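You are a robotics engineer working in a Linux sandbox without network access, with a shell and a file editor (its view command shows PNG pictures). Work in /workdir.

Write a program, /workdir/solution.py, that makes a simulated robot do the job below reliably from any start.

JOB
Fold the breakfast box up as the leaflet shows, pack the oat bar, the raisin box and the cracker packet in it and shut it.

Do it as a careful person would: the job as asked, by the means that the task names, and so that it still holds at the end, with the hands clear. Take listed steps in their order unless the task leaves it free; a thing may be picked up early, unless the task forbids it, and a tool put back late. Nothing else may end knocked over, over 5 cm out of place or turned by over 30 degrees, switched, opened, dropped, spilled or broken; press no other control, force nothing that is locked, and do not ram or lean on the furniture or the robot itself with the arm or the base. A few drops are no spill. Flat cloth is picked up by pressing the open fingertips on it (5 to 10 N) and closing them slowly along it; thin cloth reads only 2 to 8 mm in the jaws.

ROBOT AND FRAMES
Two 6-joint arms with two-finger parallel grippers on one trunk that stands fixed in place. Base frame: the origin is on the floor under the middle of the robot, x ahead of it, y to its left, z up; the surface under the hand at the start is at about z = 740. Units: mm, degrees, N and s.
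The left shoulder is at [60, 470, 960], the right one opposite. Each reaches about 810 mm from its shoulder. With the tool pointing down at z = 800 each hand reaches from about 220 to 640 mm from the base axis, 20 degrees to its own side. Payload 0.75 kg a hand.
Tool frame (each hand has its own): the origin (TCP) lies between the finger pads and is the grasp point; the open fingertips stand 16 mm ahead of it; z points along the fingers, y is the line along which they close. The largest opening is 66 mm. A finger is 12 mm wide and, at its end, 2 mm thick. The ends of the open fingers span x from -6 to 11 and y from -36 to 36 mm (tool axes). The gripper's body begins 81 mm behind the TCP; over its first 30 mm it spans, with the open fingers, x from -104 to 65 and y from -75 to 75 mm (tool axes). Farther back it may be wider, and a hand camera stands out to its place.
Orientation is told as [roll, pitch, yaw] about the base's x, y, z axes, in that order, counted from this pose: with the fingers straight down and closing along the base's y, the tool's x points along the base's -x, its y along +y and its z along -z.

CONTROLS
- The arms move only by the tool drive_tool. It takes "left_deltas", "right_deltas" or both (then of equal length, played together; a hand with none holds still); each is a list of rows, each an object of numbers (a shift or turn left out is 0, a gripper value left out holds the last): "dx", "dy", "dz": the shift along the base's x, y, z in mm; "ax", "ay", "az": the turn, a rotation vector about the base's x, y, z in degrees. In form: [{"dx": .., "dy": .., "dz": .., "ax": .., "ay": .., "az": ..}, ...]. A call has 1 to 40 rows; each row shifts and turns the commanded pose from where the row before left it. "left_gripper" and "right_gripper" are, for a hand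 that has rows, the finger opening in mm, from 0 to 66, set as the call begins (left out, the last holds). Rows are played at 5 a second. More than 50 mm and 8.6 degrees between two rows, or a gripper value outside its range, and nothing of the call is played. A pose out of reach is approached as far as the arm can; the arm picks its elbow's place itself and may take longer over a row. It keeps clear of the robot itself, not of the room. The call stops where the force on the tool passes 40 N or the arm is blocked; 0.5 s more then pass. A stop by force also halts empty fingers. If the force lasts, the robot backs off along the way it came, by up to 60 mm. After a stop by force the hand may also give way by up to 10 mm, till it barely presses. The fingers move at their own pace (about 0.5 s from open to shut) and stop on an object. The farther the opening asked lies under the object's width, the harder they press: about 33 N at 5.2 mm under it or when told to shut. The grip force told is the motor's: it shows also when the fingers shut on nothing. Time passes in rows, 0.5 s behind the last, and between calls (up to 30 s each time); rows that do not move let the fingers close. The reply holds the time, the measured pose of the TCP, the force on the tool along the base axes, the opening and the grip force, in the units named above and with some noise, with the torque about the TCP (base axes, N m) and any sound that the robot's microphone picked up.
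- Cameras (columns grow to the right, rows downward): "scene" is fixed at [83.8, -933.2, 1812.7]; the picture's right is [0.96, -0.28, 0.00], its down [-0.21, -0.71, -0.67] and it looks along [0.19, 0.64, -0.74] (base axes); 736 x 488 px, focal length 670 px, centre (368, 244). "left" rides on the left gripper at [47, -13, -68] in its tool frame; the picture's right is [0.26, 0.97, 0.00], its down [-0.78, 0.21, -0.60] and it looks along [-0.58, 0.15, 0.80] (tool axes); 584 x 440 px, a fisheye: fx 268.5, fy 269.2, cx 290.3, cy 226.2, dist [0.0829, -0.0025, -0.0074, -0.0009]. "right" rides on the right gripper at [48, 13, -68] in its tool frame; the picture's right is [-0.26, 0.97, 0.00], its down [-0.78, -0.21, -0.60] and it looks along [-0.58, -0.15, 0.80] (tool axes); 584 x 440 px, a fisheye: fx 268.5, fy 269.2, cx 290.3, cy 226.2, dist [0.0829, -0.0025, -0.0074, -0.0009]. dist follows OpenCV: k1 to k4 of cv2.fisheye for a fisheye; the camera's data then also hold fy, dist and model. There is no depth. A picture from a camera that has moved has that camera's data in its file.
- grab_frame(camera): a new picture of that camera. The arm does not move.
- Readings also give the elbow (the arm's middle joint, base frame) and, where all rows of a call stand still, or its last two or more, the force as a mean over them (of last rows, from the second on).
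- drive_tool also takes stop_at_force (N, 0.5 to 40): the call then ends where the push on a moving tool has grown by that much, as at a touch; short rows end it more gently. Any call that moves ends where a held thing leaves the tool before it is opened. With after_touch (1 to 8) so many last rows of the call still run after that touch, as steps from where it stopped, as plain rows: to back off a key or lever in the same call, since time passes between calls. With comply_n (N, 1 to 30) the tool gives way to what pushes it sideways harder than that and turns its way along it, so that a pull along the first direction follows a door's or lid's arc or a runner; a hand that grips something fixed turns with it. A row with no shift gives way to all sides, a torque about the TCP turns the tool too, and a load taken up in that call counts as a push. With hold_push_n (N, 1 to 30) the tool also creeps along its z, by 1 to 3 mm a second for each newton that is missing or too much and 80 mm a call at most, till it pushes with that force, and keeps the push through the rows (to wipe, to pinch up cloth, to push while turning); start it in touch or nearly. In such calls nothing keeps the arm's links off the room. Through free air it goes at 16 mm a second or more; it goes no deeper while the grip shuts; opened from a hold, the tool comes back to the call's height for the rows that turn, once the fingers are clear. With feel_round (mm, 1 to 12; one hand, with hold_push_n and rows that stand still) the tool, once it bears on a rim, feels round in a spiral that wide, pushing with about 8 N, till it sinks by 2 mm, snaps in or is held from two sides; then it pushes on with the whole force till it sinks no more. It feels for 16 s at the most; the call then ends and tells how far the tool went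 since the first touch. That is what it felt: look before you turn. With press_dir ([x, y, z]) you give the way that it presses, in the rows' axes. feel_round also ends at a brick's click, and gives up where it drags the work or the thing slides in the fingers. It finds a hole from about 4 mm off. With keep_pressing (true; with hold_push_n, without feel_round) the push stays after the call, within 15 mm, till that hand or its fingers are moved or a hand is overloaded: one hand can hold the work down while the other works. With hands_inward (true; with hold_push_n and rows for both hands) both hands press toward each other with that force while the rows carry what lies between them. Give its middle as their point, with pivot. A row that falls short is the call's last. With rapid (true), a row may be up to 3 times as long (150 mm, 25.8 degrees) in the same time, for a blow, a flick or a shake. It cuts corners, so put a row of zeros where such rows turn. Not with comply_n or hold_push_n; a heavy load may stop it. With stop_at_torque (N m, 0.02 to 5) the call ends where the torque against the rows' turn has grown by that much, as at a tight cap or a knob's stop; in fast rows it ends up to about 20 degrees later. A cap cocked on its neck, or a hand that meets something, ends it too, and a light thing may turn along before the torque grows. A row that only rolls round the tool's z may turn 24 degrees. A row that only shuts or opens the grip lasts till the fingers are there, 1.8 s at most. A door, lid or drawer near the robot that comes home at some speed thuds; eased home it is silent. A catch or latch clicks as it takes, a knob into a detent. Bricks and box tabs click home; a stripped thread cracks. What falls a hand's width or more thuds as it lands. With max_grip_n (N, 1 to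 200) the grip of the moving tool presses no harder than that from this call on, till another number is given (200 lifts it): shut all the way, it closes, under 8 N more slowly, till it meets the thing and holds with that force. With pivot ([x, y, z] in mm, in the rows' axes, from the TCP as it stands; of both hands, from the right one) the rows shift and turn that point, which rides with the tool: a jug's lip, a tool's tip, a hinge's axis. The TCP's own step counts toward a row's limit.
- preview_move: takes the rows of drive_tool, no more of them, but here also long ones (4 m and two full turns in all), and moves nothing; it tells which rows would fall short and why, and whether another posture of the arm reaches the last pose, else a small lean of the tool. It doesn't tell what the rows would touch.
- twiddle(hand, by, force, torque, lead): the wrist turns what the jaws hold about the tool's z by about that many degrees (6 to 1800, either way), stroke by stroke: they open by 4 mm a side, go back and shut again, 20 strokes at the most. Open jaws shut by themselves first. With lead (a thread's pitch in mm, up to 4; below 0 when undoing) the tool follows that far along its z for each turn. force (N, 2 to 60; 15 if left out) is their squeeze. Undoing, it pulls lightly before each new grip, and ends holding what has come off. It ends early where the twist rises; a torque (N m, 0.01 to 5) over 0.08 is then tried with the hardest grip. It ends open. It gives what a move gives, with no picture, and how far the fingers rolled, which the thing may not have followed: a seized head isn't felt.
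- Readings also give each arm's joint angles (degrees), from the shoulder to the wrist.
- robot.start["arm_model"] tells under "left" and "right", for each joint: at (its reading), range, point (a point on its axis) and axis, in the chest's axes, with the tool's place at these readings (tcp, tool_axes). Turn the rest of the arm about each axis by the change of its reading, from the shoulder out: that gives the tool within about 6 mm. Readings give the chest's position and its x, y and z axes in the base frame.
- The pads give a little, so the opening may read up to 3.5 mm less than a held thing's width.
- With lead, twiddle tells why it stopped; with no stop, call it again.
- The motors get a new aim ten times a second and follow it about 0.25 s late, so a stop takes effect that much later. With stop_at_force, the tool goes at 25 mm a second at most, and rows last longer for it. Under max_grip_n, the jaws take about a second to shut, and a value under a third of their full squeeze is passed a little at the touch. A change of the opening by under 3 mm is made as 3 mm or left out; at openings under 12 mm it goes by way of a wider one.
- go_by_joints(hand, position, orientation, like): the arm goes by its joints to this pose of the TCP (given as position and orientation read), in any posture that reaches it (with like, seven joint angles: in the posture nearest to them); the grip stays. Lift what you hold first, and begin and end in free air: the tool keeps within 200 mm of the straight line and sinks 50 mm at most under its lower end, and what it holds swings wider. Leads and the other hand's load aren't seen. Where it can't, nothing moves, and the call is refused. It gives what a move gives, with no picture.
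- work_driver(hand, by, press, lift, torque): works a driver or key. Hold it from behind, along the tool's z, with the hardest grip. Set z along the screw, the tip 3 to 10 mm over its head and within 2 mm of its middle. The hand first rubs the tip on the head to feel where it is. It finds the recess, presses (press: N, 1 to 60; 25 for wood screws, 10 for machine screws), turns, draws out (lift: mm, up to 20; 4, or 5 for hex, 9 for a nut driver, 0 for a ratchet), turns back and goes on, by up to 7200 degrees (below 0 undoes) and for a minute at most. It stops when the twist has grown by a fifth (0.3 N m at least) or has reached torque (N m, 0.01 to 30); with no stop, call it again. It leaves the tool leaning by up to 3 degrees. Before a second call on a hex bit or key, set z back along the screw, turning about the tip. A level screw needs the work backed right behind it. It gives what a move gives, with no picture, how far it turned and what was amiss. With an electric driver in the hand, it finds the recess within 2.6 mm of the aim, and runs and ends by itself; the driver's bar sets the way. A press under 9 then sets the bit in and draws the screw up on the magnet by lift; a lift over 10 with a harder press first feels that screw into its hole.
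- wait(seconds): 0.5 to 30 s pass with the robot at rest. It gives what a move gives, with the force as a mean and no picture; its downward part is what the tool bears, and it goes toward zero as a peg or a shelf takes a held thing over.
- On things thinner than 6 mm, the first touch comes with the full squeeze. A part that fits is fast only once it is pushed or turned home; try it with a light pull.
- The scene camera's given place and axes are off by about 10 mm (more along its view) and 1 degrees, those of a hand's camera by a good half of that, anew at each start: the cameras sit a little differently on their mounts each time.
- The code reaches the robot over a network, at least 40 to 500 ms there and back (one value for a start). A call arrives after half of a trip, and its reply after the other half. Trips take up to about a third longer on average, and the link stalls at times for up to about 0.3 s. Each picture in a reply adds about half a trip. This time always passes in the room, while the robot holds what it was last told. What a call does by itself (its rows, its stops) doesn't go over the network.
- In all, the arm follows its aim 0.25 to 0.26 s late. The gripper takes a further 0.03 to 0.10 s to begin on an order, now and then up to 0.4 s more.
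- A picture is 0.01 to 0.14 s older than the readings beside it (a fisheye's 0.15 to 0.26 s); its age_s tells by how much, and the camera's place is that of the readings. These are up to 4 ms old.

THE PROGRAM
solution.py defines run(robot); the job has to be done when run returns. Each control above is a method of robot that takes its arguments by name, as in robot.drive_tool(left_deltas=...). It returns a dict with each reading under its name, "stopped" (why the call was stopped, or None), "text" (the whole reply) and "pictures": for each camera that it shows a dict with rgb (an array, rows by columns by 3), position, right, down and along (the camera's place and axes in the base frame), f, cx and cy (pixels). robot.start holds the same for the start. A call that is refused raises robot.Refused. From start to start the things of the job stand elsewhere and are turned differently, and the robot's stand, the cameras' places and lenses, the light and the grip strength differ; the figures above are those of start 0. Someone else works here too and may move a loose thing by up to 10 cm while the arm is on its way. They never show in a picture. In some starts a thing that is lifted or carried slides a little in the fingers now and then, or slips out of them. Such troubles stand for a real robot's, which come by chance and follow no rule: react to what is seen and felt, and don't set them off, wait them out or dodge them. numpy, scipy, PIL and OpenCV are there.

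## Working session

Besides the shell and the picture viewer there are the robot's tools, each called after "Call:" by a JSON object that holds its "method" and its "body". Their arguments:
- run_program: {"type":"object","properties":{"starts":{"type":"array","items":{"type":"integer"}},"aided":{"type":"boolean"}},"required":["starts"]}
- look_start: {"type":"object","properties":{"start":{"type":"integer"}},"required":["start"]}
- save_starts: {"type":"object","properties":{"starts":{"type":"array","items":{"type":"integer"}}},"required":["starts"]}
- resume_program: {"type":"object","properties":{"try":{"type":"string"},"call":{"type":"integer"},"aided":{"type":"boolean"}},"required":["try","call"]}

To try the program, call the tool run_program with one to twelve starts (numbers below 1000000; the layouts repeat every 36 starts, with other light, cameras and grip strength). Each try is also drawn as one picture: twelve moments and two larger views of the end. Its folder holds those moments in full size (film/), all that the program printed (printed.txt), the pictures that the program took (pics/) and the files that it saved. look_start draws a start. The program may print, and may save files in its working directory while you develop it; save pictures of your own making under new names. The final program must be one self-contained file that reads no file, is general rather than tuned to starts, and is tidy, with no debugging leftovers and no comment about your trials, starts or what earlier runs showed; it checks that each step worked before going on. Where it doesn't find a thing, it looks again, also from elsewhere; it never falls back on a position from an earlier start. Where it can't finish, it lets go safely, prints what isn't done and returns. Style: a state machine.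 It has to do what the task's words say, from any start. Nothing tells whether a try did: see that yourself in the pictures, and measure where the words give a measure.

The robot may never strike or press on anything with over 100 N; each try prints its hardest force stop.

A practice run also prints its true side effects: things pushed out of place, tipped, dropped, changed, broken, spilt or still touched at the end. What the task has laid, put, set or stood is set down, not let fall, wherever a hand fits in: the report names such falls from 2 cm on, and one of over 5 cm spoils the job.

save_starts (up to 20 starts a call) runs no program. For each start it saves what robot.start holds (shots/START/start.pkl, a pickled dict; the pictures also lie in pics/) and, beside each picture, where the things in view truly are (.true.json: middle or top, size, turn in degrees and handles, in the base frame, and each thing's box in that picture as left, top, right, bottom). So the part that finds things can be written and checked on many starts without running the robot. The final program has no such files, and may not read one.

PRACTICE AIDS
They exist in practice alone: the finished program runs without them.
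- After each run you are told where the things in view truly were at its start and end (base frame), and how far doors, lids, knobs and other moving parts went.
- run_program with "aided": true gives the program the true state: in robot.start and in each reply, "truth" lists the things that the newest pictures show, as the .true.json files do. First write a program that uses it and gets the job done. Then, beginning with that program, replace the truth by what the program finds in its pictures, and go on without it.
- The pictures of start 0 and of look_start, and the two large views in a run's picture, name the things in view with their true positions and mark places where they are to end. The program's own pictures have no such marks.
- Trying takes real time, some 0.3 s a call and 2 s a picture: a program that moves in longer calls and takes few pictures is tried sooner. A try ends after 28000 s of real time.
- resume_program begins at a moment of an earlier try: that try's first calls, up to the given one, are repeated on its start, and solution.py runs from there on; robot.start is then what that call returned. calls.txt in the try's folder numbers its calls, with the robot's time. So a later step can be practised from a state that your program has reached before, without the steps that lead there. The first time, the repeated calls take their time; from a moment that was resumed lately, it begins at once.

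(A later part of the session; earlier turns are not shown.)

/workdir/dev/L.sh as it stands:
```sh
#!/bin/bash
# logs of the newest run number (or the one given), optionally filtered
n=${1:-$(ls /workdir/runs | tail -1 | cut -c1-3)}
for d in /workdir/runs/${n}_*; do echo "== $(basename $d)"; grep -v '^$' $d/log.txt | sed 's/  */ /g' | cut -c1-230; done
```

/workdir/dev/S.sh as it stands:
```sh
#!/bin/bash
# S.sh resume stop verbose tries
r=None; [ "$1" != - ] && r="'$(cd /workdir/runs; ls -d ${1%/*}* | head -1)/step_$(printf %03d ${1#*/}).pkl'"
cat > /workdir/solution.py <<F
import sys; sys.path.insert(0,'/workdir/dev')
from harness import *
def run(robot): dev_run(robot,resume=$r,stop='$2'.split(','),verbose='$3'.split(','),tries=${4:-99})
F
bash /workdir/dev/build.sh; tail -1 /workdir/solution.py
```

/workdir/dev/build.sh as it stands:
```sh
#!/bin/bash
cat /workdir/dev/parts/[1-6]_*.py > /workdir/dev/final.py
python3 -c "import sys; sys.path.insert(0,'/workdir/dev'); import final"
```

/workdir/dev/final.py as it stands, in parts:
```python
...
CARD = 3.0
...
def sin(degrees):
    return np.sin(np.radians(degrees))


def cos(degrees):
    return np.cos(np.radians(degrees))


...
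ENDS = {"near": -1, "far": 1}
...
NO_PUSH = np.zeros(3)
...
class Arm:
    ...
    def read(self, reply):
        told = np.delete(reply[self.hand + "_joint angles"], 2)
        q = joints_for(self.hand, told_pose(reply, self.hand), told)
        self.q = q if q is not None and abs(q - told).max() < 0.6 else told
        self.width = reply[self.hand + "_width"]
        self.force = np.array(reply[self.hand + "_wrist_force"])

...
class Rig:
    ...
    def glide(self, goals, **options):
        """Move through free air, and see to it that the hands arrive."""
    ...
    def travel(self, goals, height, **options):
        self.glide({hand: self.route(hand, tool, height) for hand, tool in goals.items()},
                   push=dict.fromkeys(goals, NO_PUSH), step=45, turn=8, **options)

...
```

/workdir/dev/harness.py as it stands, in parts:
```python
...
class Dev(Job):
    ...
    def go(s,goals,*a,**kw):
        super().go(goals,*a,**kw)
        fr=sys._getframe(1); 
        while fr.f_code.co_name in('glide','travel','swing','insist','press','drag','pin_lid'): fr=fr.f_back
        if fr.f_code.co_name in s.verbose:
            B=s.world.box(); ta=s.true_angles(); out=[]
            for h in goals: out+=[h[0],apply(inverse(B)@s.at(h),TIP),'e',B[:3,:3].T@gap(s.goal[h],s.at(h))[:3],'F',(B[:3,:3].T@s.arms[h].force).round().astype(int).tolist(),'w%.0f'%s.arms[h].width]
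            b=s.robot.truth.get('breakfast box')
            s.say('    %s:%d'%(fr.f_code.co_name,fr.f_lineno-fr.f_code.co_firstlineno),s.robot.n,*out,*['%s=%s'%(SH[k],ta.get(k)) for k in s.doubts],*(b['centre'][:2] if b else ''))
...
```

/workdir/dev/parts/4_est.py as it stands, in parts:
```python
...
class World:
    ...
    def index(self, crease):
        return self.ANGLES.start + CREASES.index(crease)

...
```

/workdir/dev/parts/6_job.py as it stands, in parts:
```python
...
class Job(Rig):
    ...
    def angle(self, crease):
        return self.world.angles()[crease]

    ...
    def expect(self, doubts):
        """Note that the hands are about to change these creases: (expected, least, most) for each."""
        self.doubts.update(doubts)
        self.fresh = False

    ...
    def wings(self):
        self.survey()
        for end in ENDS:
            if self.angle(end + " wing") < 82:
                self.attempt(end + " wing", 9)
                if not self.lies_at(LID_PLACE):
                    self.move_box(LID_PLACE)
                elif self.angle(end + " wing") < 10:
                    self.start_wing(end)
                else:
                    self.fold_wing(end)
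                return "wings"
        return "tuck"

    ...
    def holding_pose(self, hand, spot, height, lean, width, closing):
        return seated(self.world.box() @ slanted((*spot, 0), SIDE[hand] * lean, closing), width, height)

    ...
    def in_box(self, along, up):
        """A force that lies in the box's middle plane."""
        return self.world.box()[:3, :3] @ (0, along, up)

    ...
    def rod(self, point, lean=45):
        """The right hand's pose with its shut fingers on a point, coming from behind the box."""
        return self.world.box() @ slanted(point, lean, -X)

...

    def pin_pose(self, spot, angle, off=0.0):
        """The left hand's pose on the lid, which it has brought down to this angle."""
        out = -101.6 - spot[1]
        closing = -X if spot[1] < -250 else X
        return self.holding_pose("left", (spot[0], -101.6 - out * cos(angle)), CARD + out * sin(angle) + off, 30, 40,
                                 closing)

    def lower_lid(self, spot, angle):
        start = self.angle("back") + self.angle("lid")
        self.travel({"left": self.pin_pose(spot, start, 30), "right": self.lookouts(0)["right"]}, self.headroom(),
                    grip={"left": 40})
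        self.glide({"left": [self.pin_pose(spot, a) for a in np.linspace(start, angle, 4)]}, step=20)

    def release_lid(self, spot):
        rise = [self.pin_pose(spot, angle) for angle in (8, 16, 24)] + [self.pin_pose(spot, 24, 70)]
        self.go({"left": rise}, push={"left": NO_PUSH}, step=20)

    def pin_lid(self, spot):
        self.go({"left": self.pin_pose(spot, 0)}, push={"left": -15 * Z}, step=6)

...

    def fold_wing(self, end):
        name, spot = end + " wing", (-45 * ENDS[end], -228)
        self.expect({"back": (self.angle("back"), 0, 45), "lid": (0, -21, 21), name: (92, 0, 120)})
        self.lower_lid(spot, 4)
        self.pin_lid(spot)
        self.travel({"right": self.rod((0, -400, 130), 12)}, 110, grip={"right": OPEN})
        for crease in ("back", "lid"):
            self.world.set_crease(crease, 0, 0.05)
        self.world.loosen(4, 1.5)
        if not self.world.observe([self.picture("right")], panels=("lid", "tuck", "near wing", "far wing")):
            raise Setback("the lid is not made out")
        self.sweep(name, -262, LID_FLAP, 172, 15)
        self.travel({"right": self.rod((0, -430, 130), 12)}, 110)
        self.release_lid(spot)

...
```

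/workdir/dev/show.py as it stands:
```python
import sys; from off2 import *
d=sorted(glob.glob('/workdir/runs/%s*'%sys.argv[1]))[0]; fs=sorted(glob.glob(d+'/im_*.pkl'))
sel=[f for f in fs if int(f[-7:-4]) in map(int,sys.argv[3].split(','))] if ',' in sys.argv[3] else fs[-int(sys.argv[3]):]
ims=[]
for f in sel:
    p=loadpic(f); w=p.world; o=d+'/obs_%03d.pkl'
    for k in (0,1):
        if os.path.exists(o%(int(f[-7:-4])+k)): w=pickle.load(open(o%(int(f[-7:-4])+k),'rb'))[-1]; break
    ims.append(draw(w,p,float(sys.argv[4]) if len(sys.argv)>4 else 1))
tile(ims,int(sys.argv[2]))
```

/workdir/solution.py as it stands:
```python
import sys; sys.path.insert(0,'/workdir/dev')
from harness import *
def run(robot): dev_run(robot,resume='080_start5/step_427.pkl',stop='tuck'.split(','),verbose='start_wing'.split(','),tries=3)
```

```bash
cd /workdir; cat dev/parts/1_geo.py
```

```text
"""Folds the breakfast box as its leaflet shows, packs the three packets and shuts the lid.

The hand cameras fit a model of the box to their pictures. One estimate holds the box's place, its
crease angles and the errors of both arms. The job is a state machine: each state looks at the
estimate, acts if its step is not yet done, and has the result measured before it hands on.
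Units are mm, degrees and N.
"""
from collections import Counter, namedtuple

import cv2
import numpy as np
from scipy.spatial.transform import Rotation

TABLE = 740.0
CARD = 3.0
X, Y, Z = np.eye(3)
HANDS = ("left", "right")
OTHER = {"left": "right", "right": "left"}


class Setback(Exception):
    """A move did not go as planned: the hands withdraw and the state begins again."""


class GiveUp(Exception):
    """A step has failed too often."""


# ---------------------------------------------------------------- geometry

def sin(degrees):
    return np.sin(np.radians(degrees))


def cos(degrees):
    return np.cos(np.radians(degrees))


def bearing(vector):
    return np.degrees(np.arctan2(vector[1], vector[0]))


def wrap(degrees, period=360.0):
    return (degrees + period / 2) % period - period / 2


def unit(vector):
    return np.asarray(vector, float) / np.linalg.norm(vector)


def expm(vector):
    """Rotation matrix of a rotation vector."""
    return cv2.Rodrigues(np.radians(np.asarray(vector, float)))[0]


def logm(matrix):
    """Rotation vector of a rotation matrix."""
    return Rotation.from_matrix(matrix).as_rotvec(degrees=True)


def rot(axis, degrees):
    return expm(np.asarray(axis, float) * degrees)


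def pose(rotation=np.eye(3), position=(0, 0, 0)):
    matrix = np.eye(4)
    matrix[:3, :3] = rotation
    matrix[:3, 3] = position
    return matrix


def inverse(matrix):
    return pose(matrix[:3, :3].T, -matrix[:3, :3].T @ matrix[:3, 3])


def apply(matrix, points):
    return np.asarray(points, float) @ matrix[:3, :3].T + matrix[:3, 3]


def twist(six):
    """Pose of a shift and a rotation vector."""
    return pose(expm(six[3:]), six[:3])


def turn_about(point, axis, degrees):
    rotation = rot(axis, degrees)
    return pose(rotation, np.asarray(point, float) - rotation @ point)


def raised(matrix, height):
    return pose(position=height * Z) @ matrix


def on_table(x, y, yaw):
    return pose(rot(Z, yaw), (x, y, TABLE))


def gap(a, b):
    """Shift and rotation vector that lead from one pose to another."""
    return np.r_[b[:3, 3] - a[:3, 3], logm(b[:3, :3] @ a[:3, :3].T)]


def between(a, b, step, turn):
    """Poses on the straight way from a to b, without a."""
    way = gap(a, b)
    count = max(1, int(np.ceil(max(np.linalg.norm(way[:3]) / step, np.linalg.norm(way[3:]) / turn))))
    return [pose(expm(way[3:] * share) @ a[:3, :3], a[:3, 3] + way[:3] * share)
            for share in np.arange(1, count + 1) / count]


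def rectangle(place, length, width):
    corners = [(x * length / 2, y * width / 2, 0) for x, y in ((-1, -1), (1, -1), (1, 1), (-1, 1))]
    return apply(on_table(*place), corners)[:, :2]


def hull(points):
    return cv2.convexHull(np.asarray(points, np.float32))[:, 0]


def overlap(a, b):
    """Whether the convex hulls of two sets of flat points meet."""
    return cv2.intersectConvexConvex(hull(a), hull(b))[0] > 1.0


def climb(score, start, steps, halvings):
    """Pattern search for the highest score; returns the place and its score."""
    best, steps = np.array(start, float), np.array(steps, float)
    highest = score(best)
    for _ in range(halvings + 1):
        for _ in range(25):
            before = highest
            for move in np.vstack([np.diag(steps), -np.diag(steps)]):
                value = score(best + move)
                if value > highest:
                    best, highest = best + move, value
            if highest == before:
                break
        steps /= 2
    return best, highest


# ---------------------------------------------------------------- the arms

UPPER_ARM = np.array([60.0, 0.0, 300.0])
FOREARM = 300.0
WRIST_TO_TOOL = 199.8
SIDE = {"left": -1.0, "right": 1.0}
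JOINT_RANGE = np.array([[-175, 175], [-104, 70], [2, 178], [-175, 175], [-105, 126], [-175, 175]], float)
USUAL_JOINTS = np.array([45.0, 30.0, 85.0, 0.0, 60.0, 0.0])
STIFFNESS = np.array([200, 290, 230, 60, 100, 60]) * 1000 * np.radians(1) ** 2
TOOL_DOWN = np.diag([-1.0, 1.0, -1.0])
TIP = np.array([3.3, 0.0, 16.8])
OPEN = 66.0


def shoulder(hand):
    return np.array([60.0, -470.0 * SIDE[hand], 960.0])


def arm_frames(hand, q):
    """Points and axes of the six joints, and the tool's pose."""
    s = SIDE[hand]
    r0 = rot(Z, s * q[0])
    r1 = r0 @ rot(Y, q[1])
    elbow = shoulder(hand) + r1 @ UPPER_ARM
    r2 = r1 @ rot(Y, q[2])
    wrist = elbow + r2[:, 2] * FOREARM
    r3 = r2 @ rot(Z, s * q[3])
    r4 = r3 @ rot(Y, q[4])
    r5 = r4 @ rot(Z, s * q[5])
    points = np.array([shoulder(hand), shoulder(hand), elbow, wrist, wrist, wrist])
    axes = np.array([s * Z, r0[:, 1], r1[:, 1], s * r2[:, 2], r3[:, 1], s * r4[:, 2]])
    return points, axes, pose(r5, wrist + r5[:, 2] * WRIST_TO_TOOL)


def forward(hand, q):
    return arm_frames(hand, q)[2]


def joints_for(hand, tool, near):
    """Joint angles, nearest to the given ones, for a tool pose; None out of reach."""
    s = SIDE[hand]
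    wrist = tool[:3, 3] - WRIST_TO_TOOL * tool[:3, 2] - shoulder(hand)
    out, upper = np.hypot(wrist[0], wrist[1]), np.linalg.norm(UPPER_ARM)
    span = np.hypot(out, wrist[2])
    if span > upper + FOREARM - 0.5:
        return None
    bend = np.degrees(np.arccos((span ** 2 - upper ** 2 - FOREARM ** 2) / (2 * upper * FOREARM)))
    lift = np.degrees(np.arccos((span ** 2 + upper ** 2 - FOREARM ** 2) / (2 * upper * span)))
    offset = bearing(UPPER_ARM[::-2])
    q0, q1, q2 = bearing(wrist), bearing((wrist[2], out)) - lift - offset, bend + offset
    rest = (rot(Z, q0) @ rot(Y, q1 + q2)).T @ tool[:3, :3]
    q3, q4, q5 = bearing(rest[:, 2]), np.degrees(np.arccos(np.clip(rest[2, 2], -1, 1))), bearing(rest[2] * (-1, 1, 0))
    options = [np.array([s * q0, q1, q2, s * q3, q4, s * q5]),
               np.array([s * q0, q1, q2, s * q3 + 180, -q4, s * q5 + 180])]
    for q in options:
        q[3:] = near[3:] + wrap(q[3:] - near[3:])
    return min(options, key=lambda q: np.abs(q - near).sum())


def joint_margin(q):
    return -99.0 if q is None else float(min((q - JOINT_RANGE[:, 0]).min(), (JOINT_RANGE[:, 1] - q).min()))


def weight_torques(hand, q):
    """Rough torques of gravity at shoulder and elbow, about 1 in a usual posture."""
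    points, axes, tool = arm_frames(hand, q)
    masses = ((points[1] + points[2]) / 2, (points[2] + points[3]) / 2, points[3] + 90 * tool[:3, 2])
    levers = [sum(axes[j] @ np.cross(m - points[j], -Z) for m in masses[j - 1:]) for j in (1, 2)]
    return np.array([0, levers[0] / 900, levers[1] / 400, 0, 0, 0])


def frame(point, ahead, closing, finger=0.0):
    """Tool pose that points ahead and closes near the given line, its tip (at tool y = finger) on the point."""
    z = unit(ahead)
    y = unit(np.asarray(closing, float) - np.dot(closing, z) * z)
    rotation = np.column_stack([np.cross(y, z), y, z])
    return pose(rotation, np.asarray(point, float) - rotation @ (TIP + finger * Y))


def slanted(point, lean, closing, finger=0.0):
    """Tool pose whose fingers point down and, by the lean, toward +y."""
    return frame(point, (0, sin(lean), -cos(lean)), closing, finger)


def facing(x, y, height, heading, lean, aside=0.0):
    """Tool pose over the table whose camera looks toward the heading."""
    return on_table(x, y, heading) @ frame(height * Z, (sin(lean), sin(aside), -cos(lean)), Y)


def seated(tool, width, height):
    """The pose moved up or down till the lowest corner of the fingertips is at this height."""
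    corners = [(x, y, TIP[2]) for x in (-2, 8.5) for y in (-width / 2 - 2, width / 2 + 2)]
    return raised(tool, TABLE + height - apply(tool, corners)[:, 2].min())
```

```bash
cd /workdir; cat dev/parts/3_vis.py dev/parts/4_est.py
```

```text
# ---------------------------------------------------------------- pictures

MOUNT = {hand: pose(Rotation.from_matrix([[-0.257 * s, -0.776, -0.577],
                                          [0.966, -0.206 * s, -0.153 * s],
                                          [0.0, -0.597, 0.802]]).as_matrix(), (47.3, 11.8 * s, -68.3))
         for hand, s in SIDE.items()}


class Picture:
    """A hand camera's picture, with its lens, its colours and the arm's joint readings."""

    def __init__(self, data, hand, joints, opening):
        self.hand, self.joints = hand, joints
        self.focal = np.array([data["f"], data.get("fy", data["f"])], float)
        self.centre = np.array([data["cx"], data["cy"]], float)
        self.dist = data["dist"]
        smooth = cv2.GaussianBlur(np.asarray(data["rgb"], np.float32), (0, 0), 0.8)
        self.size = np.array(smooth.shape[1::-1])
        self.light = smooth.mean(2)
        self.dark = 0.27 * np.percentile(self.light, 90)
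        self.red, self.yellow = np.moveaxis(np.log((smooth[..., :2] + 4) / (smooth[..., 1:] + 4)), 2, 0)
        brown, self.gripper = self.red + self.yellow, self.gripper_mask(opening)
        plain = brown[(self.light > 2 * self.dark) & (abs(self.red) < 0.4) & (self.yellow > -0.25) & ~self.gripper]
        self.brown = brown - np.median(plain[plain < np.percentile(plain, 4) + 0.2])
        coloured = np.any([packet.colour(self.red, self.yellow) for packet in PACKETS.values()], 0)
        self.hidden = (self.light < self.dark) & (self.brown < 0.55) | (self.light < 9) | self.gripper
        self.hidden |= cv2.dilate(coloured.astype(np.uint8), np.ones((5, 5))) > 0
        card = np.clip((self.brown - 0.28) / 0.12, -1, 1) * ~self.hidden
        self.card = cv2.resize(card.astype(np.float32), None, fx=0.5, fy=0.5, interpolation=cv2.INTER_AREA)
        shade = np.log(self.light + 6)
        slope = np.hypot(cv2.Sobel(shade, -1, 1, 0), cv2.Sobel(shade, -1, 0, 1)) / 8
        near_hidden = cv2.dilate(self.hidden.astype(np.uint8), np.ones((5, 5))) > 0
        self.lines = cv2.GaussianBlur((np.minimum(slope / 0.08, 1) - 0.4) * ~near_hidden, (0, 0), 1.2)

    def gripper_mask(self, opening):
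        """The pixels that show the glossy roots of the fingers."""
        mount, (columns, rows) = MOUNT[self.hand], self.size
        rays = self.rays(np.mgrid[2:columns:4, 2:rows:4].T) @ mount[:3, :3].T
        seen = mount[:3, 3] + rays * (TIP[0] - mount[0, 3]) / np.minimum(rays[..., :1], -1e-3)
        mask = (seen[..., 2] < 2) & (abs(seen[..., 1]) > opening / 2 - 6)
        return cv2.resize(mask.astype(np.uint8), (columns, rows), interpolation=cv2.INTER_NEAREST) > 0

    def bend(self, angle):
        k, square = self.dist, angle ** 2
        return 1 + square * (k[0] + square * (k[1] + square * (k[2] + square * k[3])))

    def project(self, points):
        """Pixels of points given in the camera's frame."""
        radius = np.hypot(points[..., 0], points[..., 1]) + 1e-9
        angle = np.minimum(np.arctan2(radius, points[..., 2]), 1.5)
        return points[..., :2] * (angle * self.bend(angle) / radius)[..., None] * self.focal + self.centre

    def rays(self, pixels):
        """Unit rays through pixels, in the camera's frame."""
        flat = (np.asarray(pixels, float) - self.centre) / self.focal
        angle = bent = np.linalg.norm(flat, axis=-1) + 1e-9
        for _ in range(8):
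            angle = bent / self.bend(angle)
        return np.concatenate([flat * (np.sin(angle) / bent)[..., None], np.cos(angle)[..., None]], -1)


def sample(image, pixels, outside=0.0):
    pixels = pixels.astype(np.float32)
    return cv2.remap(image.astype(np.float32), pixels[..., 0], pixels[..., 1], cv2.INTER_LINEAR,
                     borderMode=cv2.BORDER_CONSTANT, borderValue=outside)


def covered(evidence, outlines):
    """Sum of the evidence that lies under any of the outlines."""
    canvas = np.zeros(evidence.shape, np.uint8)
    for outline in outlines:
        cv2.fillPoly(canvas, [np.round(outline * 16).astype(np.int32)], 1, shift=4)
    return cv2.mean(evidence, canvas)[0] * cv2.countNonZero(canvas)


def card_covered(picture, points):
    """How well the box's outline, given in the camera's frame, covers the card in the picture."""
    return covered(picture.card, np.split(picture.project(points) / 2 - 0.25, OUTLINE_STARTS))


def rim_shown(picture, camera, angles, name):
    """How well lines in the picture follow the raised edges of a panel, for a camera in the box frame."""
    poses, index = panel_poses(angles), NAMES.index(name)
    points = apply(poses[index], RIM_POINT[RIM_PANEL == index] + Z * CARD / 2)
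    seen = (points[:, 2] > 15) & (first_hit(poses, camera[:3, 3], points) > 0.98)
    return float(sample(picture.lines, picture.project(apply(inverse(camera), points))[None])[0] @ seen)


def silhouette(picture, camera, angles):
    """Rim points that a camera in the box frame sees against the table: panel, point, pixel, outward normal."""
    poses = panel_poses(angles)
    each, eye, to_camera = poses[RIM_PANEL], camera[:3, 3], inverse(camera)
    out, face = np.einsum("nij,nj->ni", each[:, :3, :3], RIM_OUT), each[:, :3, 2]
    to_eye = eye - carry(each, RIM_POINT + Z * CARD / 2)
    distance = np.linalg.norm(to_eye, axis=1)
    upper = ((to_eye * face).sum(1) > 0) != ((to_eye * out).sum(1) > 0)
    points = RIM_POINT + np.outer(upper, Z * CARD)
    place = carry(each, points)
    pixels = picture.project(apply(to_camera, place))
    along = picture.project(apply(to_camera, place + np.cross(face, out))) - pixels
    normals = np.stack([along[:, 1], -along[:, 0]], 1) / (np.linalg.norm(along, axis=1)[:, None] + 1e-9)
    within = picture.project(apply(to_camera, carry(each, RIM_POINT - 3 * RIM_OUT + Z * CARD / 2)))
    normals *= np.sign(((pixels - within) * normals).sum(1))[:, None]
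    keep = (pixels > 6).all(1) & (pixels < picture.size - 6).all(1) & (apply(to_camera, place)[:, 2] > 20)
    keep &= first_hit(poses, eye, place) > 1 - 4.0 / distance
    for offset in (5.0, 2.0):
        keep &= np.isinf(first_hit(poses, eye, eye + picture.rays(pixels + offset * normals) @ camera[:3, :3].T))
    return RIM_PANEL[keep], points[keep], pixels[keep], normals[keep]


def find_edges(picture, camera, angles, reach, panels):
    """Match the silhouette of these panels in the picture: panel, point, found pixel, normal."""
    seen = silhouette(picture, camera, angles)
    wanted = np.isin(seen[0], [NAMES.index(name) for name in panels])
    panel, points, pixels, normals = (part[wanted] for part in seen)
    if not len(panel):
        return panel, points, pixels, normals
    steps = np.arange(-reach - 4, reach + 4.01, 0.5)
    line = pixels[:, None] + steps[None, :, None] * normals[:, None]
    clear = cv2.dilate(sample(picture.hidden, line, 1.0), np.ones((1, 17))) < 0.5
    kernel = np.array([[1, 1, 1, 1, 1, 0.5, 0, -0.5, -1, -1, -1, -1, -1]], np.float32) / 5.5
    fall = cv2.filter2D(sample(np.minimum(picture.brown, 0.7), line), -1, kernel)
    rise = -cv2.filter2D(np.log(sample(picture.light, line) + 4), -1, kernel)
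    score = np.where(clear & (fall > 0.08), fall + 0.3 * np.clip(rise, -0.2, 0.8), 0)
    score[:, :8] = score[:, -8:] = 0
    best = np.argmax(score * (1 - 0.4 * (steps / (reach + 4)) ** 2), 1).clip(1, len(steps) - 2)
    before, peak, after = (score[np.arange(len(best)), best + k] for k in (-1, 0, 1))
    good = (peak > 0.15) & (before > 0) & (after > 0)
    shift = steps[best] + 0.5 * np.clip(0.5 * (before - after) / np.minimum(before - 2 * peak + after, -1e-4), -1, 1)
    return panel[good], points[good], (pixels + shift[:, None] * normals)[good], normals[good]


def edge_errors(picture, camera, angles, edges):
    panel, points, pixels, normals = edges
    seen = picture.project(apply(inverse(camera), carry(panel_poses(angles)[panel], points)))
    return ((seen - pixels) * normals).sum(1)


# ---------------------------------------------------------------- the packets
# A packet's colour is a test on log(red / green) and log(green / blue); its berth lies in the box frame.

Packet = namedtuple("Packet", "length width height berth colour")
PACKETS = {
    "oat bar": Packet(105, 36, 20, (0, -52, 0), lambda red, yellow: (red < -0.3) & (yellow > 0.15)),
    "cracker packet": Packet(85, 50, 20, (-31, 30, 90),
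                             lambda red, yellow: (yellow - 2.6 * red > 0.45) & (yellow > 0.65) & (red > -0.1)),
    "raisin box": Packet(62, 42, 19, (38, 25, 90), lambda red, yellow: (yellow < -0.3) & (red > 0.1)),
}
PLAIN_BAND = 0.21


def coloured_corners(packet, eye):
    """Corners of the packet's coloured faces, as an eye in the packet's frame sees them."""
    half = np.array([packet.length, packet.width]) / 2
    corners = [(x, y, packet.height) for x in (-half[0], half[0])
               for y in (-half[1], half[1] - PLAIN_BAND * packet.width)]
    for axis in (0, 1):
        if abs(eye[axis]) > half[axis] + 0.1 * eye[2]:
            for along in (-1, 1):
                foot = half * np.roll((np.sign(eye[axis]), along), axis)
                corners += [(*foot, 0), (*foot, (1 - PLAIN_BAND) * packet.height)]
    return np.array(corners)


def find_packet(picture, camera, packet):
    """The packet's place on the table and how well it fits there (1 at best), or None."""
    mask = (packet.colour(picture.red, picture.yellow) & (picture.light > 12) & ~picture.gripper).astype(np.uint8)
    mask = cv2.morphologyEx(cv2.morphologyEx(mask, cv2.MORPH_OPEN, np.ones((2, 2))), cv2.MORPH_CLOSE, np.ones((7, 7)))
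    found = []
    for contour in cv2.findContours(mask, cv2.RETR_EXTERNAL, cv2.CHAIN_APPROX_SIMPLE)[0]:
        blob = hull(contour[:, 0])
        rays = picture.rays(blob) @ camera[:3, :3].T
        if len(blob) < 4 or cv2.contourArea(blob) < 100 or rays[:, 2].max() > -0.3:
            continue
        flat = camera[:2, 3] + rays[:, :2] * ((TABLE + packet.height / 2 - camera[2, 3]) / rays[:, 2:])
        middle, sides, yaw = cv2.minAreaRect(flat.astype(np.float32))
        if not 0.4 < sides[0] * sides[1] / (packet.length * packet.width) < 2.6:
            continue
        filled = cv2.fillConvexPoly(np.zeros(mask.shape, np.uint8), blob.astype(np.int32), 1)
        unknown = picture.gripper | (picture.light < 0.5 * picture.dark)
        evidence = np.where(filled, 1, np.where(unknown, -0.2, -1)).astype(np.float32)

        def score(place):
            seen_from = inverse(on_table(*place)) @ camera
            corners = coloured_corners(packet, seen_from[:3, 3])
            chords = np.concatenate([corners + share * (corners[:, None] - corners) for share in (0.25, 0.5)])
            return covered(evidence, [hull(picture.project(apply(inverse(seen_from), chords.reshape(-1, 3))))])

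        for turn in (0, 90, 180, 270):
            place, value = climb(score, (*middle, yaw + turn), (4, 4, 6), 3)
            found.append((place, value / filled.sum()))
    return max(found, key=lambda entry: entry[1], default=None)


# ---------------------------------------------------------------- the estimate

SEEN_AGAINST_CARD = [name for name in CREASES if name.endswith((" ear", "tuck"))]


class World:
    """Gaussian estimate of the arms' errors, the box's place and its crease angles."""

    # For each arm: its base, its joints' zeros, their sag under gravity and its camera's mount.
    ARM_SPREAD = [4, 4, 4, 0.4, 0.4, 0.4] + [1.5, 1, 1, 4, 3, 3] + [0.4, 0.4] + [5, 5, 5, 0.7, 0.7, 0.7]
    PICTURE_SPREAD = [0.5, 0.5, 0.5, 0.12, 0.12, 0.12]
    ARM = {"left": slice(0, 20), "right": slice(20, 40)}
    BOX, ANGLES = slice(40, 43), slice(43, 43 + len(CREASES))

    def __init__(self):
        spread = self.ARM_SPREAD * 2 + [100, 100, 20] + [0.05] * len(CREASES)
        self.x = np.zeros(len(spread))
        self.cov = np.diag(np.square(spread, dtype=float))

    def place(self):
        return self.x[self.BOX].copy()

    def box(self, x=None):
        return on_table(*(self.x if x is None else x)[self.BOX])

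    def angles(self, x=None):
        return dict(zip(CREASES, (self.x if x is None else x)[self.ANGLES]))

    def index(self, crease):
        return self.ANGLES.start + CREASES.index(crease)

    def arm_error(self, hand, q, x):
        error = x[self.ARM[hand]]
        base = pose(position=shoulder(hand)) @ twist(error[:6]) @ pose(position=-shoulder(hand))
        return base, error[6:12] + np.r_[0, error[12:14], 0, 0, 0] * weight_torques(hand, q)

    def tool(self, hand, q, x=None):
        """True pose of the tool at these joint readings."""
        base, offsets = self.arm_error(hand, q, self.x if x is None else x)
        return base @ forward(hand, q + offsets)

    def readings_for(self, hand, tool, near):
        """Joint readings at which the tool truly has this pose; None out of reach."""
        base, offsets = self.arm_error(hand, near, self.x)
        q = joints_for(hand, inverse(base) @ tool, near + offsets)
        return None if q is None else q - self.arm_error(hand, q, self.x)[1]

    def camera(self, picture, x=None):
        x = self.x if x is None else x
        return self.tool(picture.hand, picture.joints, x) @ MOUNT[picture.hand] @ twist(x[self.ARM[picture.hand]][14:])

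    def loosen(self, shift, turn):
        self.cov[self.BOX, self.BOX] += np.diag(np.square([shift, shift, turn]))

    def loose_creases(self):
        return [name for name in CREASES if self.cov[self.index(name), self.index(name)] > 0.01]

    def set_crease(self, name, angle, spread):
        i = self.index(name)
        self.x[i] = angle
        self.cov[i, :] = self.cov[:, i] = 0
        self.cov[i, i] = spread ** 2

    def coverage(self, pictures):
        """A function that tells how well the box, at a place and with an outline, covers the card seen."""
        views = [(picture, inverse(self.camera(picture))) for picture in pictures]
        return lambda place, outline: sum(card_covered(picture, apply(to_camera @ on_table(*place), outline))
                                          for picture, to_camera in views)

    def search(self, pictures, middle, span):
        """The best place for the box within a span (x, y, yaw) round the middle."""
        coverage, outline = self.coverage(pictures), box_outline(self.angles())
        grid = middle + span * np.mgrid[-1:1:5j, -1:1:7j, -1:1:5j].reshape(3, -1).T
        starts = sorted(grid, key=lambda place: -coverage(place, outline))[:4]
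        fits = [climb(lambda place: coverage(place, outline), start, (24, 24, 6), 3) for start in starts]
        return max(fits, key=lambda fit: fit[1])[0]

    def sketch(self, pictures, doubts):
        """Rough place of the box; each crease in doubt (expected, least, most) is set to its best angle."""
        coverage, place, angles = self.coverage(pictures), self.place(), self.angles()
        angles.update({name: doubt[0] for name, doubt in doubts.items()})
        cameras = [self.camera(picture) for picture in pictures]

        def support(name, angle):
            tried = {**angles, name: angle}
            value = coverage(place, box_outline(tried)) - 0.2 * abs(angle - doubts[name][0])
            if name in SEEN_AGAINST_CARD:
                value += 25 * sum(rim_shown(picture, inverse(on_table(*place)) @ camera, tried, name)
                                  for picture, camera in zip(pictures, cameras))
            return value

        for _ in range(2 if doubts else 1):
            outline = box_outline(angles)
            place = climb(lambda at: coverage(at, outline) - 0.1 * np.abs(at - self.place()) @ (4, 4, 12),
                          place, (12, 12, 4), 3)[0]
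            for name, (_, least, most) in doubts.items():
                angles[name] = max(np.arange(least, most + 1.0, 3.0), key=lambda angle: support(name, angle))
        for name in doubts:
            self.set_crease(name, angles[name], 1.0 if name in SEEN_AGAINST_CARD else 6.0)
        return place

    def edge_slopes(self, pictures, k, x, reach, panels):
        """Errors of the edges matched in picture k, and their slopes along the unknowns."""
        picture, own = pictures[k], slice(len(self.x) + 6 * k, len(self.x) + 6 * k + 6)

        def view(values):
            return inverse(self.box(values)) @ self.camera(picture, values) @ twist(values[own])

        camera, angles, small = view(x), self.angles(x), 0.01
        edges = find_edges(picture, camera, angles, reach, panels)
        errors = edge_errors(picture, camera, angles, edges)
        by_camera = np.column_stack([edge_errors(picture, camera @ twist(small * axis), angles, edges) - errors
                                     for axis in np.eye(6)]) / small
        slopes = np.zeros((len(errors), len(x)))
        for i in np.r_[self.ARM[picture.hand], self.BOX, own]:
            change = inverse(camera) @ view(x + small * np.eye(len(x))[i])
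            slopes[:, i] = by_camera @ np.r_[change[:3, 3], logm(change[:3, :3])] / small
        for name in self.loose_creases():
            turned = {**angles, name: angles[name] + small}
            slopes[:, self.index(name)] = (edge_errors(picture, camera, turned, edges) - errors) / small
        return errors, slopes

    def refine(self, pictures, place, panels=NAMES, reaches=(12, 8, 5, 3, 3)):
        """Fit the box's edges, beginning at a place. The fit is kept, and True returned, if enough edges agree."""
        count, wobble = len(self.x), np.tile(self.PICTURE_SPREAD, len(pictures))
        prior = np.diag(np.r_[np.zeros(count), wobble ** -2.0])
        prior[:count, :count] = np.linalg.inv(self.cov)
        mean = np.r_[self.x, 0 * wobble]
        x = mean.copy()
        x[self.BOX] = place
        for reach in reaches:
            errors, slopes = map(np.concatenate, zip(*[self.edge_slopes(pictures, k, x, reach, panels)
                                                       for k in range(len(pictures))]))
            step, scale = np.zeros(len(x)), reach / 4
            for _ in range(6):
                weight = 1 / (1 + ((errors + slopes @ step) / scale) ** 2) / max(scale, 1.2) ** 2
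                normal = slopes.T @ (slopes * weight[:, None]) + prior
                step = -np.linalg.solve(normal, slopes.T @ (weight * errors) + prior @ (x - mean))
            x = x + step
        agreeing = (np.abs(errors + slopes @ step) < 1.2).sum()
        self.fit = (agreeing, len(errors))
        if agreeing < max(20, 0.6 * len(errors)):
            return False
        self.x, self.cov = x[:count], np.linalg.inv(normal)[:count, :count]
        return True

    def observe(self, pictures, doubts=None, panels=NAMES):
        """Bring the estimate in line with new pictures; False if the box is not made out in them."""
        place = self.sketch(pictures, doubts or {})
        moved = np.abs(place - self.place()) / (1, 1, 0.25)
        if moved.max() > 12:
            self.loosen(moved.max(), moved.max() / 4)
        return self.refine(pictures, place, panels)
```

```bash
cd /workdir; python3 - <<'E'
p='dev/parts/6_job.py'; s=open(p).read()
old=s[s.index("    def pin_lid(self, spot):"):s.index("    def fold_wing(self, end):")]
new='''    def pin_lid(self, spot, force=15):
        self.go({"left": self.pin_pose(spot, 0)}, push={"left": -force * Z}, step=6)

    def start_wing(self, end):
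        """Bring the fingertips under a wing before the lid is quite down; they bend the wing up as the lid sinks."""
        spot, across = (60 * ENDS[end], -262), 122 * ENDS[end]
        self.expect({"back": (self.angle("back"), 0, 45), "lid": (0, -21, 21), end + " wing": (12, 0, 45)})
        self.lower_lid(spot, 12)
        self.travel({"right": self.rod((across, -400, 25), 50)}, 110, grip={"right": 0})
        self.glide({"right": [self.rod((across, -355, 9), 50), self.rod((across, -304, 7), 50)]}, step=12)
        self.go({"left": self.pin_pose(spot, 0), "right": self.goal["right"]},
                push={"left": -24 * Z, "right": self.in_box(5, 0)}, step=5, rest=1)
        self.go({"left": self.goal["left"], "right": [self.rod((across, -345, 10), 50)]},
                push={"left": -12 * Z, "right": NO_PUSH}, step=20)
        self.go({"right": self.rod((across, -450, 60))})
        self.release_lid(spot)

'''
s=s.replace(old,new).replace('elif self.angle(end + " wing") < 10:','elif self.angle(end + " wing") < 6.5:')
open(p,'w').write(s)
E
bash dev/S.sh 080/427 tuck start_wing,fold_wing
```

```text
def run(robot): dev_run(robot,resume='080_start5/step_427.pkl',stop='tuck'.split(','),verbose='start_wing,fold_wing'.split(','),tries=99)
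```

Call:
{"method": "resume_program", "body": {"try": "runs/080_start5", "call": 427, "aided": true}}

```text
start 5: the program ran to its end; ended at 1040 s after 93 calls; force stops 1, the hardest at 40 N; side effects: none; picture: runs/084_start5/film.png
truly, at the start (base frame, mm): breakfast box middle [337.0, -155.0, 741.0], turned -165.0 degrees; oat bar middle [391.0, 140.0, 750.0], turned -165.0 degrees; breakfast box inside top [337.0, -157.0, 743.0], turned -165.0 degrees; raisin box middle [546.0, 119.0, 749.0], turned -85.0 degrees; cracker packet middle [448.0, 251.0, 750.0], turned -105.0 degrees; breakfast box inner wall middle [291.0, 19.0, 741.0], turned to 0.0 degrees (shut 90.0, open 0.0); breakfast box right side middle [220.0, -186.0, 741.0], turned to 0.0 degrees (shut 90.0, open 0.0); breakfast box wall top middle [297.0, -7.0, 741.0], turned to 0.0 degrees (shut 90.0, open 0.0); breakfast box front wall middle [304.0, -34.0, 741.0], turned to -0.0 degrees (shut 90.0, open 0.0); breakfast box back wall middle [369.0, -277.0, 741.0], turned to -0.0 degrees (shut 90.0, open 0.0); breakfast box left side middle [453.0, -124.0, 741.0], turned to 0.0 degrees (shut 90.0, open 0.0); breakfast box left front ear middle [420.0, -1.0, 741.0], turned to -0.0 degrees (shut 90.0, open 0.0); breakfast box right front ear middle [187.0, -63.0, 741.0], turned to -0.0 degrees (shut 90.0, open 0.0); breakfast box right back ear middle [252.0, -307.0, 741.0], turned to 0.0 degrees (shut 90.0, open 0.0); breakfast box left back ear middle [485.0, -245.0, 741.0], turned to 0.0 degrees (shut 90.0, open 0.0); breakfast box lid middle [400.0, -393.0, 741.0], turned to 0.0 degrees (shut 90.0, open 0.0)
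truly, at the end (base frame, mm): breakfast box middle [385.0, 150.0, 741.0], turned -179.0 degrees; oat bar middle [478.0, 354.0, 750.0], turned -180.0 degrees; breakfast box inside top [385.0, 148.0, 743.0], turned -179.0 degrees; raisin box middle [590.0, 356.0, 749.0], turned -1.0 degrees; cracker packet middle [359.0, 343.0, 750.0], turned 180.0 degrees; breakfast box lid flap middle [390.0, -203.0, 812.0], turned to 0.8 degrees (shut 90.0, open 0.0); breakfast box wall top middle [383.0, 248.0, 790.0], turned to 80.2 degrees (shut 90.0, open 0.0); breakfast box front wall middle [383.0, 252.0, 766.0], turned to 89.5 degrees (shut 90.0, open 0.0); breakfast box inner wall middle [383.0, 244.0, 767.0], turned to 98.8 degrees (shut 90.0, open 0.0); breakfast box lid middle [388.0, -91.0, 781.0], turned to -2.7 degrees (shut 90.0, open 0.0); breakfast box right lid wing middle [297.0, -90.0, 801.0], turned to 91.0 degrees (shut 90.0, open 0.0); breakfast box left lid wing middle [499.0, -92.0, 782.0], turned to 0.4 degrees (shut 90.0, open 0.0); breakfast box left side middle [481.0, 151.0, 766.0], turned to 90.0 degrees (shut 90.0, open 0.0); breakfast box right side middle [289.0, 148.0, 766.0], turned to 90.6 degrees (shut 90.0, open 0.0); breakfast box left back ear middle [456.0, 52.0, 765.0], turned to 88.7 degrees (shut 90.0, open 0.0); breakfast box right back ear middle [317.0, 50.0, 765.0], turned to 88.7 degrees (shut 90.0, open 0.0)
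truly, parts that move: breakfast box inner wall turns from 90 (shut) to 0 (open) degrees: 0 at the start, 0 to 98.9 on the way, 98.8 at the end; breakfast box right side turns from 90 (shut) to 0 (open) degrees: 0 at the start, 0 to 90.7 on the way, 90.6 at the end; breakfast box wall top turns from 90 (shut) to 0 (open) degrees: 0 at the start, 0 to 80.2 on the way, 80.2 at the end; breakfast box front wall turns from 90 (shut) to 0 (open) degrees: -0 at the start, -0 to 89.5 on the way, 89.5 at the end; breakfast box back wall turns from 90 (shut) to 0 (open) degrees: -0 at the start, -0 to 24.4 on the way, 17.8 at the end; breakfast box left side turns from 90 (shut) to 0 (open) degrees: 0 at the start, 0 to 90.1 on the way, 90 at the end; breakfast box left front ear turns from 90 (shut) to 0 (open) degrees: -0 at the start, -0 to -0 on the way, -0 at the end; breakfast box right front ear turns from 90 (shut) to 0 (open) degrees: -0 at the start, -0 to 89.6 on the way, 89.6 at the end
Setback at the lid's wings: stopped in row 8 (left hand): the force on the tool passed its limit at 40 N (the readings are from after the stop); the commanded pose is now the measured one
Setback at the lid's wings: the left hand cannot reach its goal
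Setback at the lid's wings: the left hand cannot reach its goal
Gave up (setbacks at the lid's wings: 3 tries). Not done: the lid's wings, the lid's flap, packing, shutting the lid.
```

```bash
cd /workdir; bash dev/L.sh
```

```text
== 084_start5
WINGS 427
 > start_wing near
 start_wing:5 431 r [-123 -401 23] e [-1.1 -1.3 -1.9] F [-4, -1, 4] w0 back=20.0 lid=-1.8 nw=0.2 386.0 148.0
 start_wing:6 432 r [-123 -308 5.0] e [-0.9 -3.5 -1.9] F [-6, -7, 10] w0 back=19.7 lid=-1.9 nw=0.3 388.0 149.0
 STOP 433 stopped in row 8 (left hand): the force on the tool passed its limit at 40 N (the readings are from after the stop); the commanded pose is now the mea
PRINT Setback at the lid's wings: stopped in row 8 (left hand): the force on the tool passed its limit at 40 N (the readings are from after the stop); the commanded pose is now the measured one
 > let_go
WINGS 437
 survey 441 t896 [405 178 -1.5] err [1.2 1.7 -0.5] 362/377 back 17/(17.3) lid -2/-2.1 nw 13/11.6 fbe 85/88.8
 > move_box
WINGS 449
 survey 452 t919 [386 153 0.9] err [1.6 1.0 -0.1] 298/308 fbe 84/88.8
 > fold_wing near
 fold_wing:4 455 l [46 -225 6.0] e [0.8 2.6 0.4] F [-3, 4, 20] w40 back=17.7 lid=0.0 nw=11.6 384.0 147.0
 fold_wing:5 456 r [-1.1 -401 129] e [-1.1 -1.1 -0.8] F [1, 0, 4] w66 back=17.7 lid=0.0 nw=11.6 384.0 147.0
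 > sweep near wing
 fold_wing:12 481 r [0.6 -428 131] e [0.5 2.2 1.5] F [7, 2, -2] w60 back=17.8 lid=0.0 nw=91.1 393.0 149.0
WINGS 482
 survey 485 t965 [386 162 0.8] err [1.2 2.1 -0.2] 286/315 back 17/(19.8) lid 1/-1.4 nw 94/91.1 fbe 84/88.7
 > start_wing far
 start_wing:5 489 r [124 -402 26] e [2.1 -1.5 0.9] F [-7, -1, 4] w0 back=19.3 lid=-1.9 fw=0.4 385.0 160.0
 start_wing:6 490 r [123 -308 7.6] e [0.7 -3.7 0.6] F [-9, -4, 4] w0 back=19.0 lid=-1.8 fw=0.4 384.0 161.0
PRINT Setback at the lid's wings: the left hand cannot reach its goal
 > let_go
WINGS 494
 survey 498 t1002 [385 165 0.6] err [0.8 1.5 -0.4] 301/330 back 16/(17.6) lid -1/-2.6 fbe 84/88.7
 > move_box
WINGS 506
 survey 509 t1026 [386 151 0.7] err [0.7 0.7 -0.3] 280/292 nw 94/91.0 fbe 84/88.7
 > start_wing far
PRINT Setback at the lid's wings: the left hand cannot reach its goal
 > let_go
WINGS 513
 survey 516 t1034 [386 151 0.8] err [0.7 0.5 -0.2] 277/287 back 18/(17.8) lid -3/-2.7 fbe 84/88.7
 > start_wing far
 > let_go
PRINT Gave up (setbacks at the lid's wings: 3 tries). Not done: the lid's wings, the lid's flap, packing, shutting the lid.
END 520 t 1039.8
```

```bash
cd /workdir; python3 - <<'E'
p='dev/parts/6_job.py'; s=open(p).read()
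old=s[s.index("    def pin_pose(self"):s.index("    def lower_lid(")]
new='''    def pin_pose(self, spot, angle, off=0.0):
        """The left hand's pose on the lid, which it has brought down to this angle."""
        out, lean = -101.6 - spot[1], np.interp(spot[1], (-262, -228), (40, 30))
        return self.holding_pose("left", (spot[0], -101.6 - out * cos(angle)), CARD + out * sin(angle) + off, lean, 40, X)

'''
s=s.replace(old,new)
old=s[s.index("    def pin_lid(self"):s.index("    def fold_wing(self, end):")]
new='''    def pin_lid(self, spot):
        self.go({"left": self.pin_pose(spot, 0)}, push={"left": -15 * Z}, step=6)

    def start_wing(self, end):
        """Bring the fingertips under a wing before the lid is quite down, and lift the wing against the pinned lid."""
        def tool(along, height):
            return self.rod((122 * ENDS[end], along, height), 50)

        spot = (58 * ENDS[end], -262)
        self.expect({"back": (self.angle("back"), 0, 45), "lid": (0, -21, 21), end + " wing": (12, 0, 45)})
        self.lower_lid(spot, 12)
        self.travel({"right": tool(-400, 25)}, 110, grip={"right": 0})
        self.glide({"right": [tool(-355, 9), tool(-316, 7)]}, step=12)
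        self.pin_lid(spot)
        self.go({"left": self.goal["left"], "right": tool(-312, 16)},
                push={"left": -20 * Z, "right": self.in_box(4, 11)}, step=3, rest=1)
        self.go({"left": self.goal["left"], "right": [tool(-322, 8), tool(-345, 9)]},
                push={"left": -12 * Z, "right": NO_PUSH}, step=10)
        self.go({"right": tool(-450, 60)})
        self.release_lid(spot)

'''
s=s.replace(old,new)
open(p,'w').write(s)
E
sed -i "s/while fr.f_code.co_name in('glide','travel','swing','insist','press','drag','pin_lid')/while fr.f_code.co_name in('glide','travel','swing','insist','press','drag','pin_lid')/" dev/harness.py
bash dev/S.sh 080/427 tuck start_wing
```

```text
def run(robot): dev_run(robot,resume='080_start5/step_427.pkl',stop='tuck'.split(','),verbose='start_wing'.split(','),tries=99)
```

Call:
{"method": "resume_program", "body": {"try": "runs/080_start5", "call": 427, "aided": true}}

```text
start 5: the program ran to its end; ended at 1033 s after 106 calls; force stops 0; side effects: none; picture: runs/085_start5/film.png
truly, at the start (base frame, mm): breakfast box middle [337.0, -155.0, 741.0], turned -165.0 degrees; oat bar middle [391.0, 140.0, 750.0], turned -165.0 degrees; breakfast box inside top [337.0, -157.0, 743.0], turned -165.0 degrees; raisin box middle [546.0, 119.0, 749.0], turned -85.0 degrees; cracker packet middle [448.0, 251.0, 750.0], turned -105.0 degrees; breakfast box inner wall middle [291.0, 19.0, 741.0], turned to 0.0 degrees (shut 90.0, open 0.0); breakfast box right side middle [220.0, -186.0, 741.0], turned to 0.0 degrees (shut 90.0, open 0.0); breakfast box wall top middle [297.0, -7.0, 741.0], turned to 0.0 degrees (shut 90.0, open 0.0); breakfast box front wall middle [304.0, -34.0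, 741.0], turned to -0.0 degrees (shut 90.0, open 0.0); breakfast box back wall middle [369.0, -277.0, 741.0], turned to -0.0 degrees (shut 90.0, open 0.0); breakfast box left side middle [453.0, -124.0, 741.0], turned to 0.0 degrees (shut 90.0, open 0.0); breakfast box left front ear middle [420.0, -1.0, 741.0], turned to -0.0 degrees (shut 90.0, open 0.0); breakfast box right front ear middle [187.0, -63.0, 741.0], turned to -0.0 degrees (shut 90.0, open 0.0); breakfast box right back ear middle [252.0, -307.0, 741.0], turned to 0.0 degrees (shut 90.0, open 0.0); breakfast box left back ear middle [485.0, -245.0, 741.0], turned to 0.0 degrees (shut 90.0, open 0.0); breakfast box lid middle [400.0, -393.0, 741.0], turned to 0.0 degrees (shut 90.0, open 0.0)
truly, at the end (base frame, mm): breakfast box middle [382.0, 161.0, 741.0], turned -180.0 degrees; oat bar middle [478.0, 354.0, 750.0], turned -180.0 degrees; breakfast box inside top [382.0, 159.0, 743.0], turned -180.0 degrees; raisin box middle [590.0, 356.0, 749.0], turned -1.0 degrees; cracker packet middle [359.0, 343.0, 750.0], turned 180.0 degrees; breakfast box lid flap middle [384.0, -187.0, 827.0], turned to 0.9 degrees (shut 90.0, open 0.0); breakfast box wall top middle [382.0, 259.0, 790.0], turned to 80.3 degrees (shut 90.0, open 0.0); breakfast box front wall middle [382.0, 262.0, 766.0], turned to 89.5 degrees (shut 90.0, open 0.0); breakfast box inner wall middle [382.0, 255.0, 767.0], turned to 98.8 degrees (shut 90.0, open 0.0); breakfast box lid middle [384.0, -78.0, 789.0], turned to -1.4 degrees (shut 90.0, open 0.0); breakfast box left lid wing middle [473.0, -74.0, 808.0], turned to 98.4 degrees (shut 90.0, open 0.0); breakfast box right lid wing middle [293.0, -75.0, 808.0], turned to 94.4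 degrees (shut 90.0, open 0.0); breakfast box right side middle [286.0, 160.0, 766.0], turned to 90.6 degrees (shut 90.0, open 0.0); breakfast box left side middle [479.0, 161.0, 766.0], turned to 90.0 degrees (shut 90.0, open 0.0); breakfast box right back ear middle [314.0, 61.0, 765.0], turned to 88.8 degrees (shut 90.0, open 0.0); breakfast box left back ear middle [453.0, 62.0, 765.0], turned to 88.8 degrees (shut 90.0, open 0.0)
truly, parts that move: breakfast box inner wall turns from 90 (shut) to 0 (open) degrees: 0 at the start, 0 to 98.9 on the way, 98.8 at the end; breakfast box right side turns from 90 (shut) to 0 (open) degrees: 0 at the start, 0 to 90.7 on the way, 90.6 at the end; breakfast box wall top turns from 90 (shut) to 0 (open) degrees: 0 at the start, 0 to 80.3 on the way, 80.3 at the end; breakfast box front wall turns from 90 (shut) to 0 (open) degrees: -0 at the start, -0 to 89.5 on the way, 89.5 at the end; breakfast box back wall turns from 90 (shut) to 0 (open) degrees: -0 at the start, -0 to 24.4 on the way, 20.1 at the end; breakfast box left side turns from 90 (shut) to 0 (open) degrees: 0 at the start, 0 to 90.1 on the way, 90 at the end; breakfast box left front ear turns from 90 (shut) to 0 (open) degrees: -0 at the start, -0 to -0 on the way, -0 at the end; breakfast box right front ear turns from 90 (shut) to 0 (open) degrees: -0 at the start, -0 to 89.6 on the way, 89.6 at the end
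```

```bash
cd /workdir; bash dev/L.sh
```

```text
== 085_start5
WINGS 427
 > start_wing near
 start_wing:8 430 r [-121 -401 24] e [0.6 -0.9 -1.4] F [-3, -1, 4] w0 back=20.2 lid=-1.8 nw=0.2 386.0 148.0
 start_wing:9 431 r [-123 -317 7.2] e [-1.3 -0.8 0.2] F [-3, -4, 5] w0 back=20.2 lid=-1.8 nw=0.2 386.0 148.0
 start_wing:10 432 l [-54 -257 7.0] e [3.9 4.9 0.7] F [-7, 15, 24] w40 back=18.6 lid=0.0 nw=28.2 395.0 146.0
 start_wing:11 433 l [-54 -257 7.0] e [4.4 4.7 0.7] F [-9, 15, 28] w40 r [-122 -318 10.9] e [0.0 -5.5 -4.9] F [-4, -11, -20] w0 back=18.7 lid=0.0 nw=35.8 396.0 146.0
 start_wing:13 434 l [-53 -259 7.0] e [5.0 3.2 0.7] F [-8, 15, 22] w40 r [-123 -344 9.7] e [-0.6 0.6 0.6] F [3, 2, -7] w0 back=18.7 lid=0.0 nw=14.1 397.0 145.0
 start_wing:15 435 r [-122 -450 60] e [0.4 0.5 -0.2] F [4, -1, -7] w0 back=18.7 lid=0.0 nw=14.1 397.0 144.0
WINGS 436
 survey 439 t881 [396 154 -0.7] err [0.4 1.1 -0.7] 304/317 back 18/(18.3) lid -1/-2.0 nw 16/14.1 fbe 85/89.0
 > move_box
WINGS 447
 survey 450 t905 [387 151 0.9] err [0.7 1.9 -0.1] 299/309 fbe 84/89.0
 > fold_wing near
 > sweep near wing
WINGS 482
 survey 485 t954 [387 158 0.9] err [0.9 1.8 -0.1] 285/317 back 19/(20.2) lid -0/-1.4 nw 124/96.6 fbe 84/88.9
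 > start_wing far
 start_wing:8 488 r [121 -400 26] e [-1.2 -0.4 0.8] F [-7, -1, 4] w0 back=19.5 lid=-1.9 fw=0.4 386.0 155.0
 start_wing:9 489 r [121 -315 6.8] e [-1.0 0.7 -0.2] F [-7, -2, 4] w0 back=19.5 lid=-1.9 fw=0.4 386.0 155.0
 start_wing:10 490 l [61 -257 7.0] e [3.3 4.5 0.7] F [-4, 6, 19] w40 back=17.8 lid=0.0 fw=42.5 383.0 152.0
 TEXT 491 left hand out of reach, approached as far as the arm can: row 4 (row 4: joint 2 at its end (1 is at the shoulder); short by 4.0 mm and 1.0 degrees)
 start_wing:11 491 l [61 -257 6.8] e [3.3 4.5 0.5] F [-4, 6, 20] w40 r [126 -301 31] e [3.6 11.0 14.7] F [0, 1, -5] w0 back=17.8 lid=0.0 fw=17.7 383.0 152.0
 start_wing:13 492 l [61 -258 6.9] e [3.3 4.4 0.6] F [2, 1, 15] w40 r [124 -345 11.7] e [1.7 0.3 2.7] F [6, 2, -3] w0 back=17.8 lid=0.0 fw=17.7 383.0 152.0
 start_wing:15 493 r [123 -451 55] e [1.2 -0.8 -4.9] F [10, -1, -6] w0 back=17.8 lid=0.0 fw=17.7 383.0 152.0
WINGS 494
 survey 498 t981 [381 161 2.2] err [1.1 2.1 0.2] 264/325 back 17/(18.0) lid -1/-2.0 nw 125/96.5 fbe 84/88.9 fw 16/17.7
 > fold_wing far
 > sweep far wing
WINGS 530
 survey 533 t1032 [383 162 0.1] err [1.2 1.2 0.1] 276/313 back 19/(20.1) lid -1/-1.4 nw 127/94.4 fbe 84/88.8 fw 100/98.4
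END 533 t 1032.5
```

```bash
cd /workdir/dev; ls ../runs/085_start5 | grep -E 'obs|im_' | tail -12; python3 show.py 085 2 2 1.3
```

```text
im_497.pkl
im_498.pkl
im_503.pkl
im_532.pkl
im_533.pkl
obs_439.pkl
obs_450.pkl
obs_455.pkl
obs_485.pkl
obs_498.pkl
obs_503.pkl
obs_533.pkl
```

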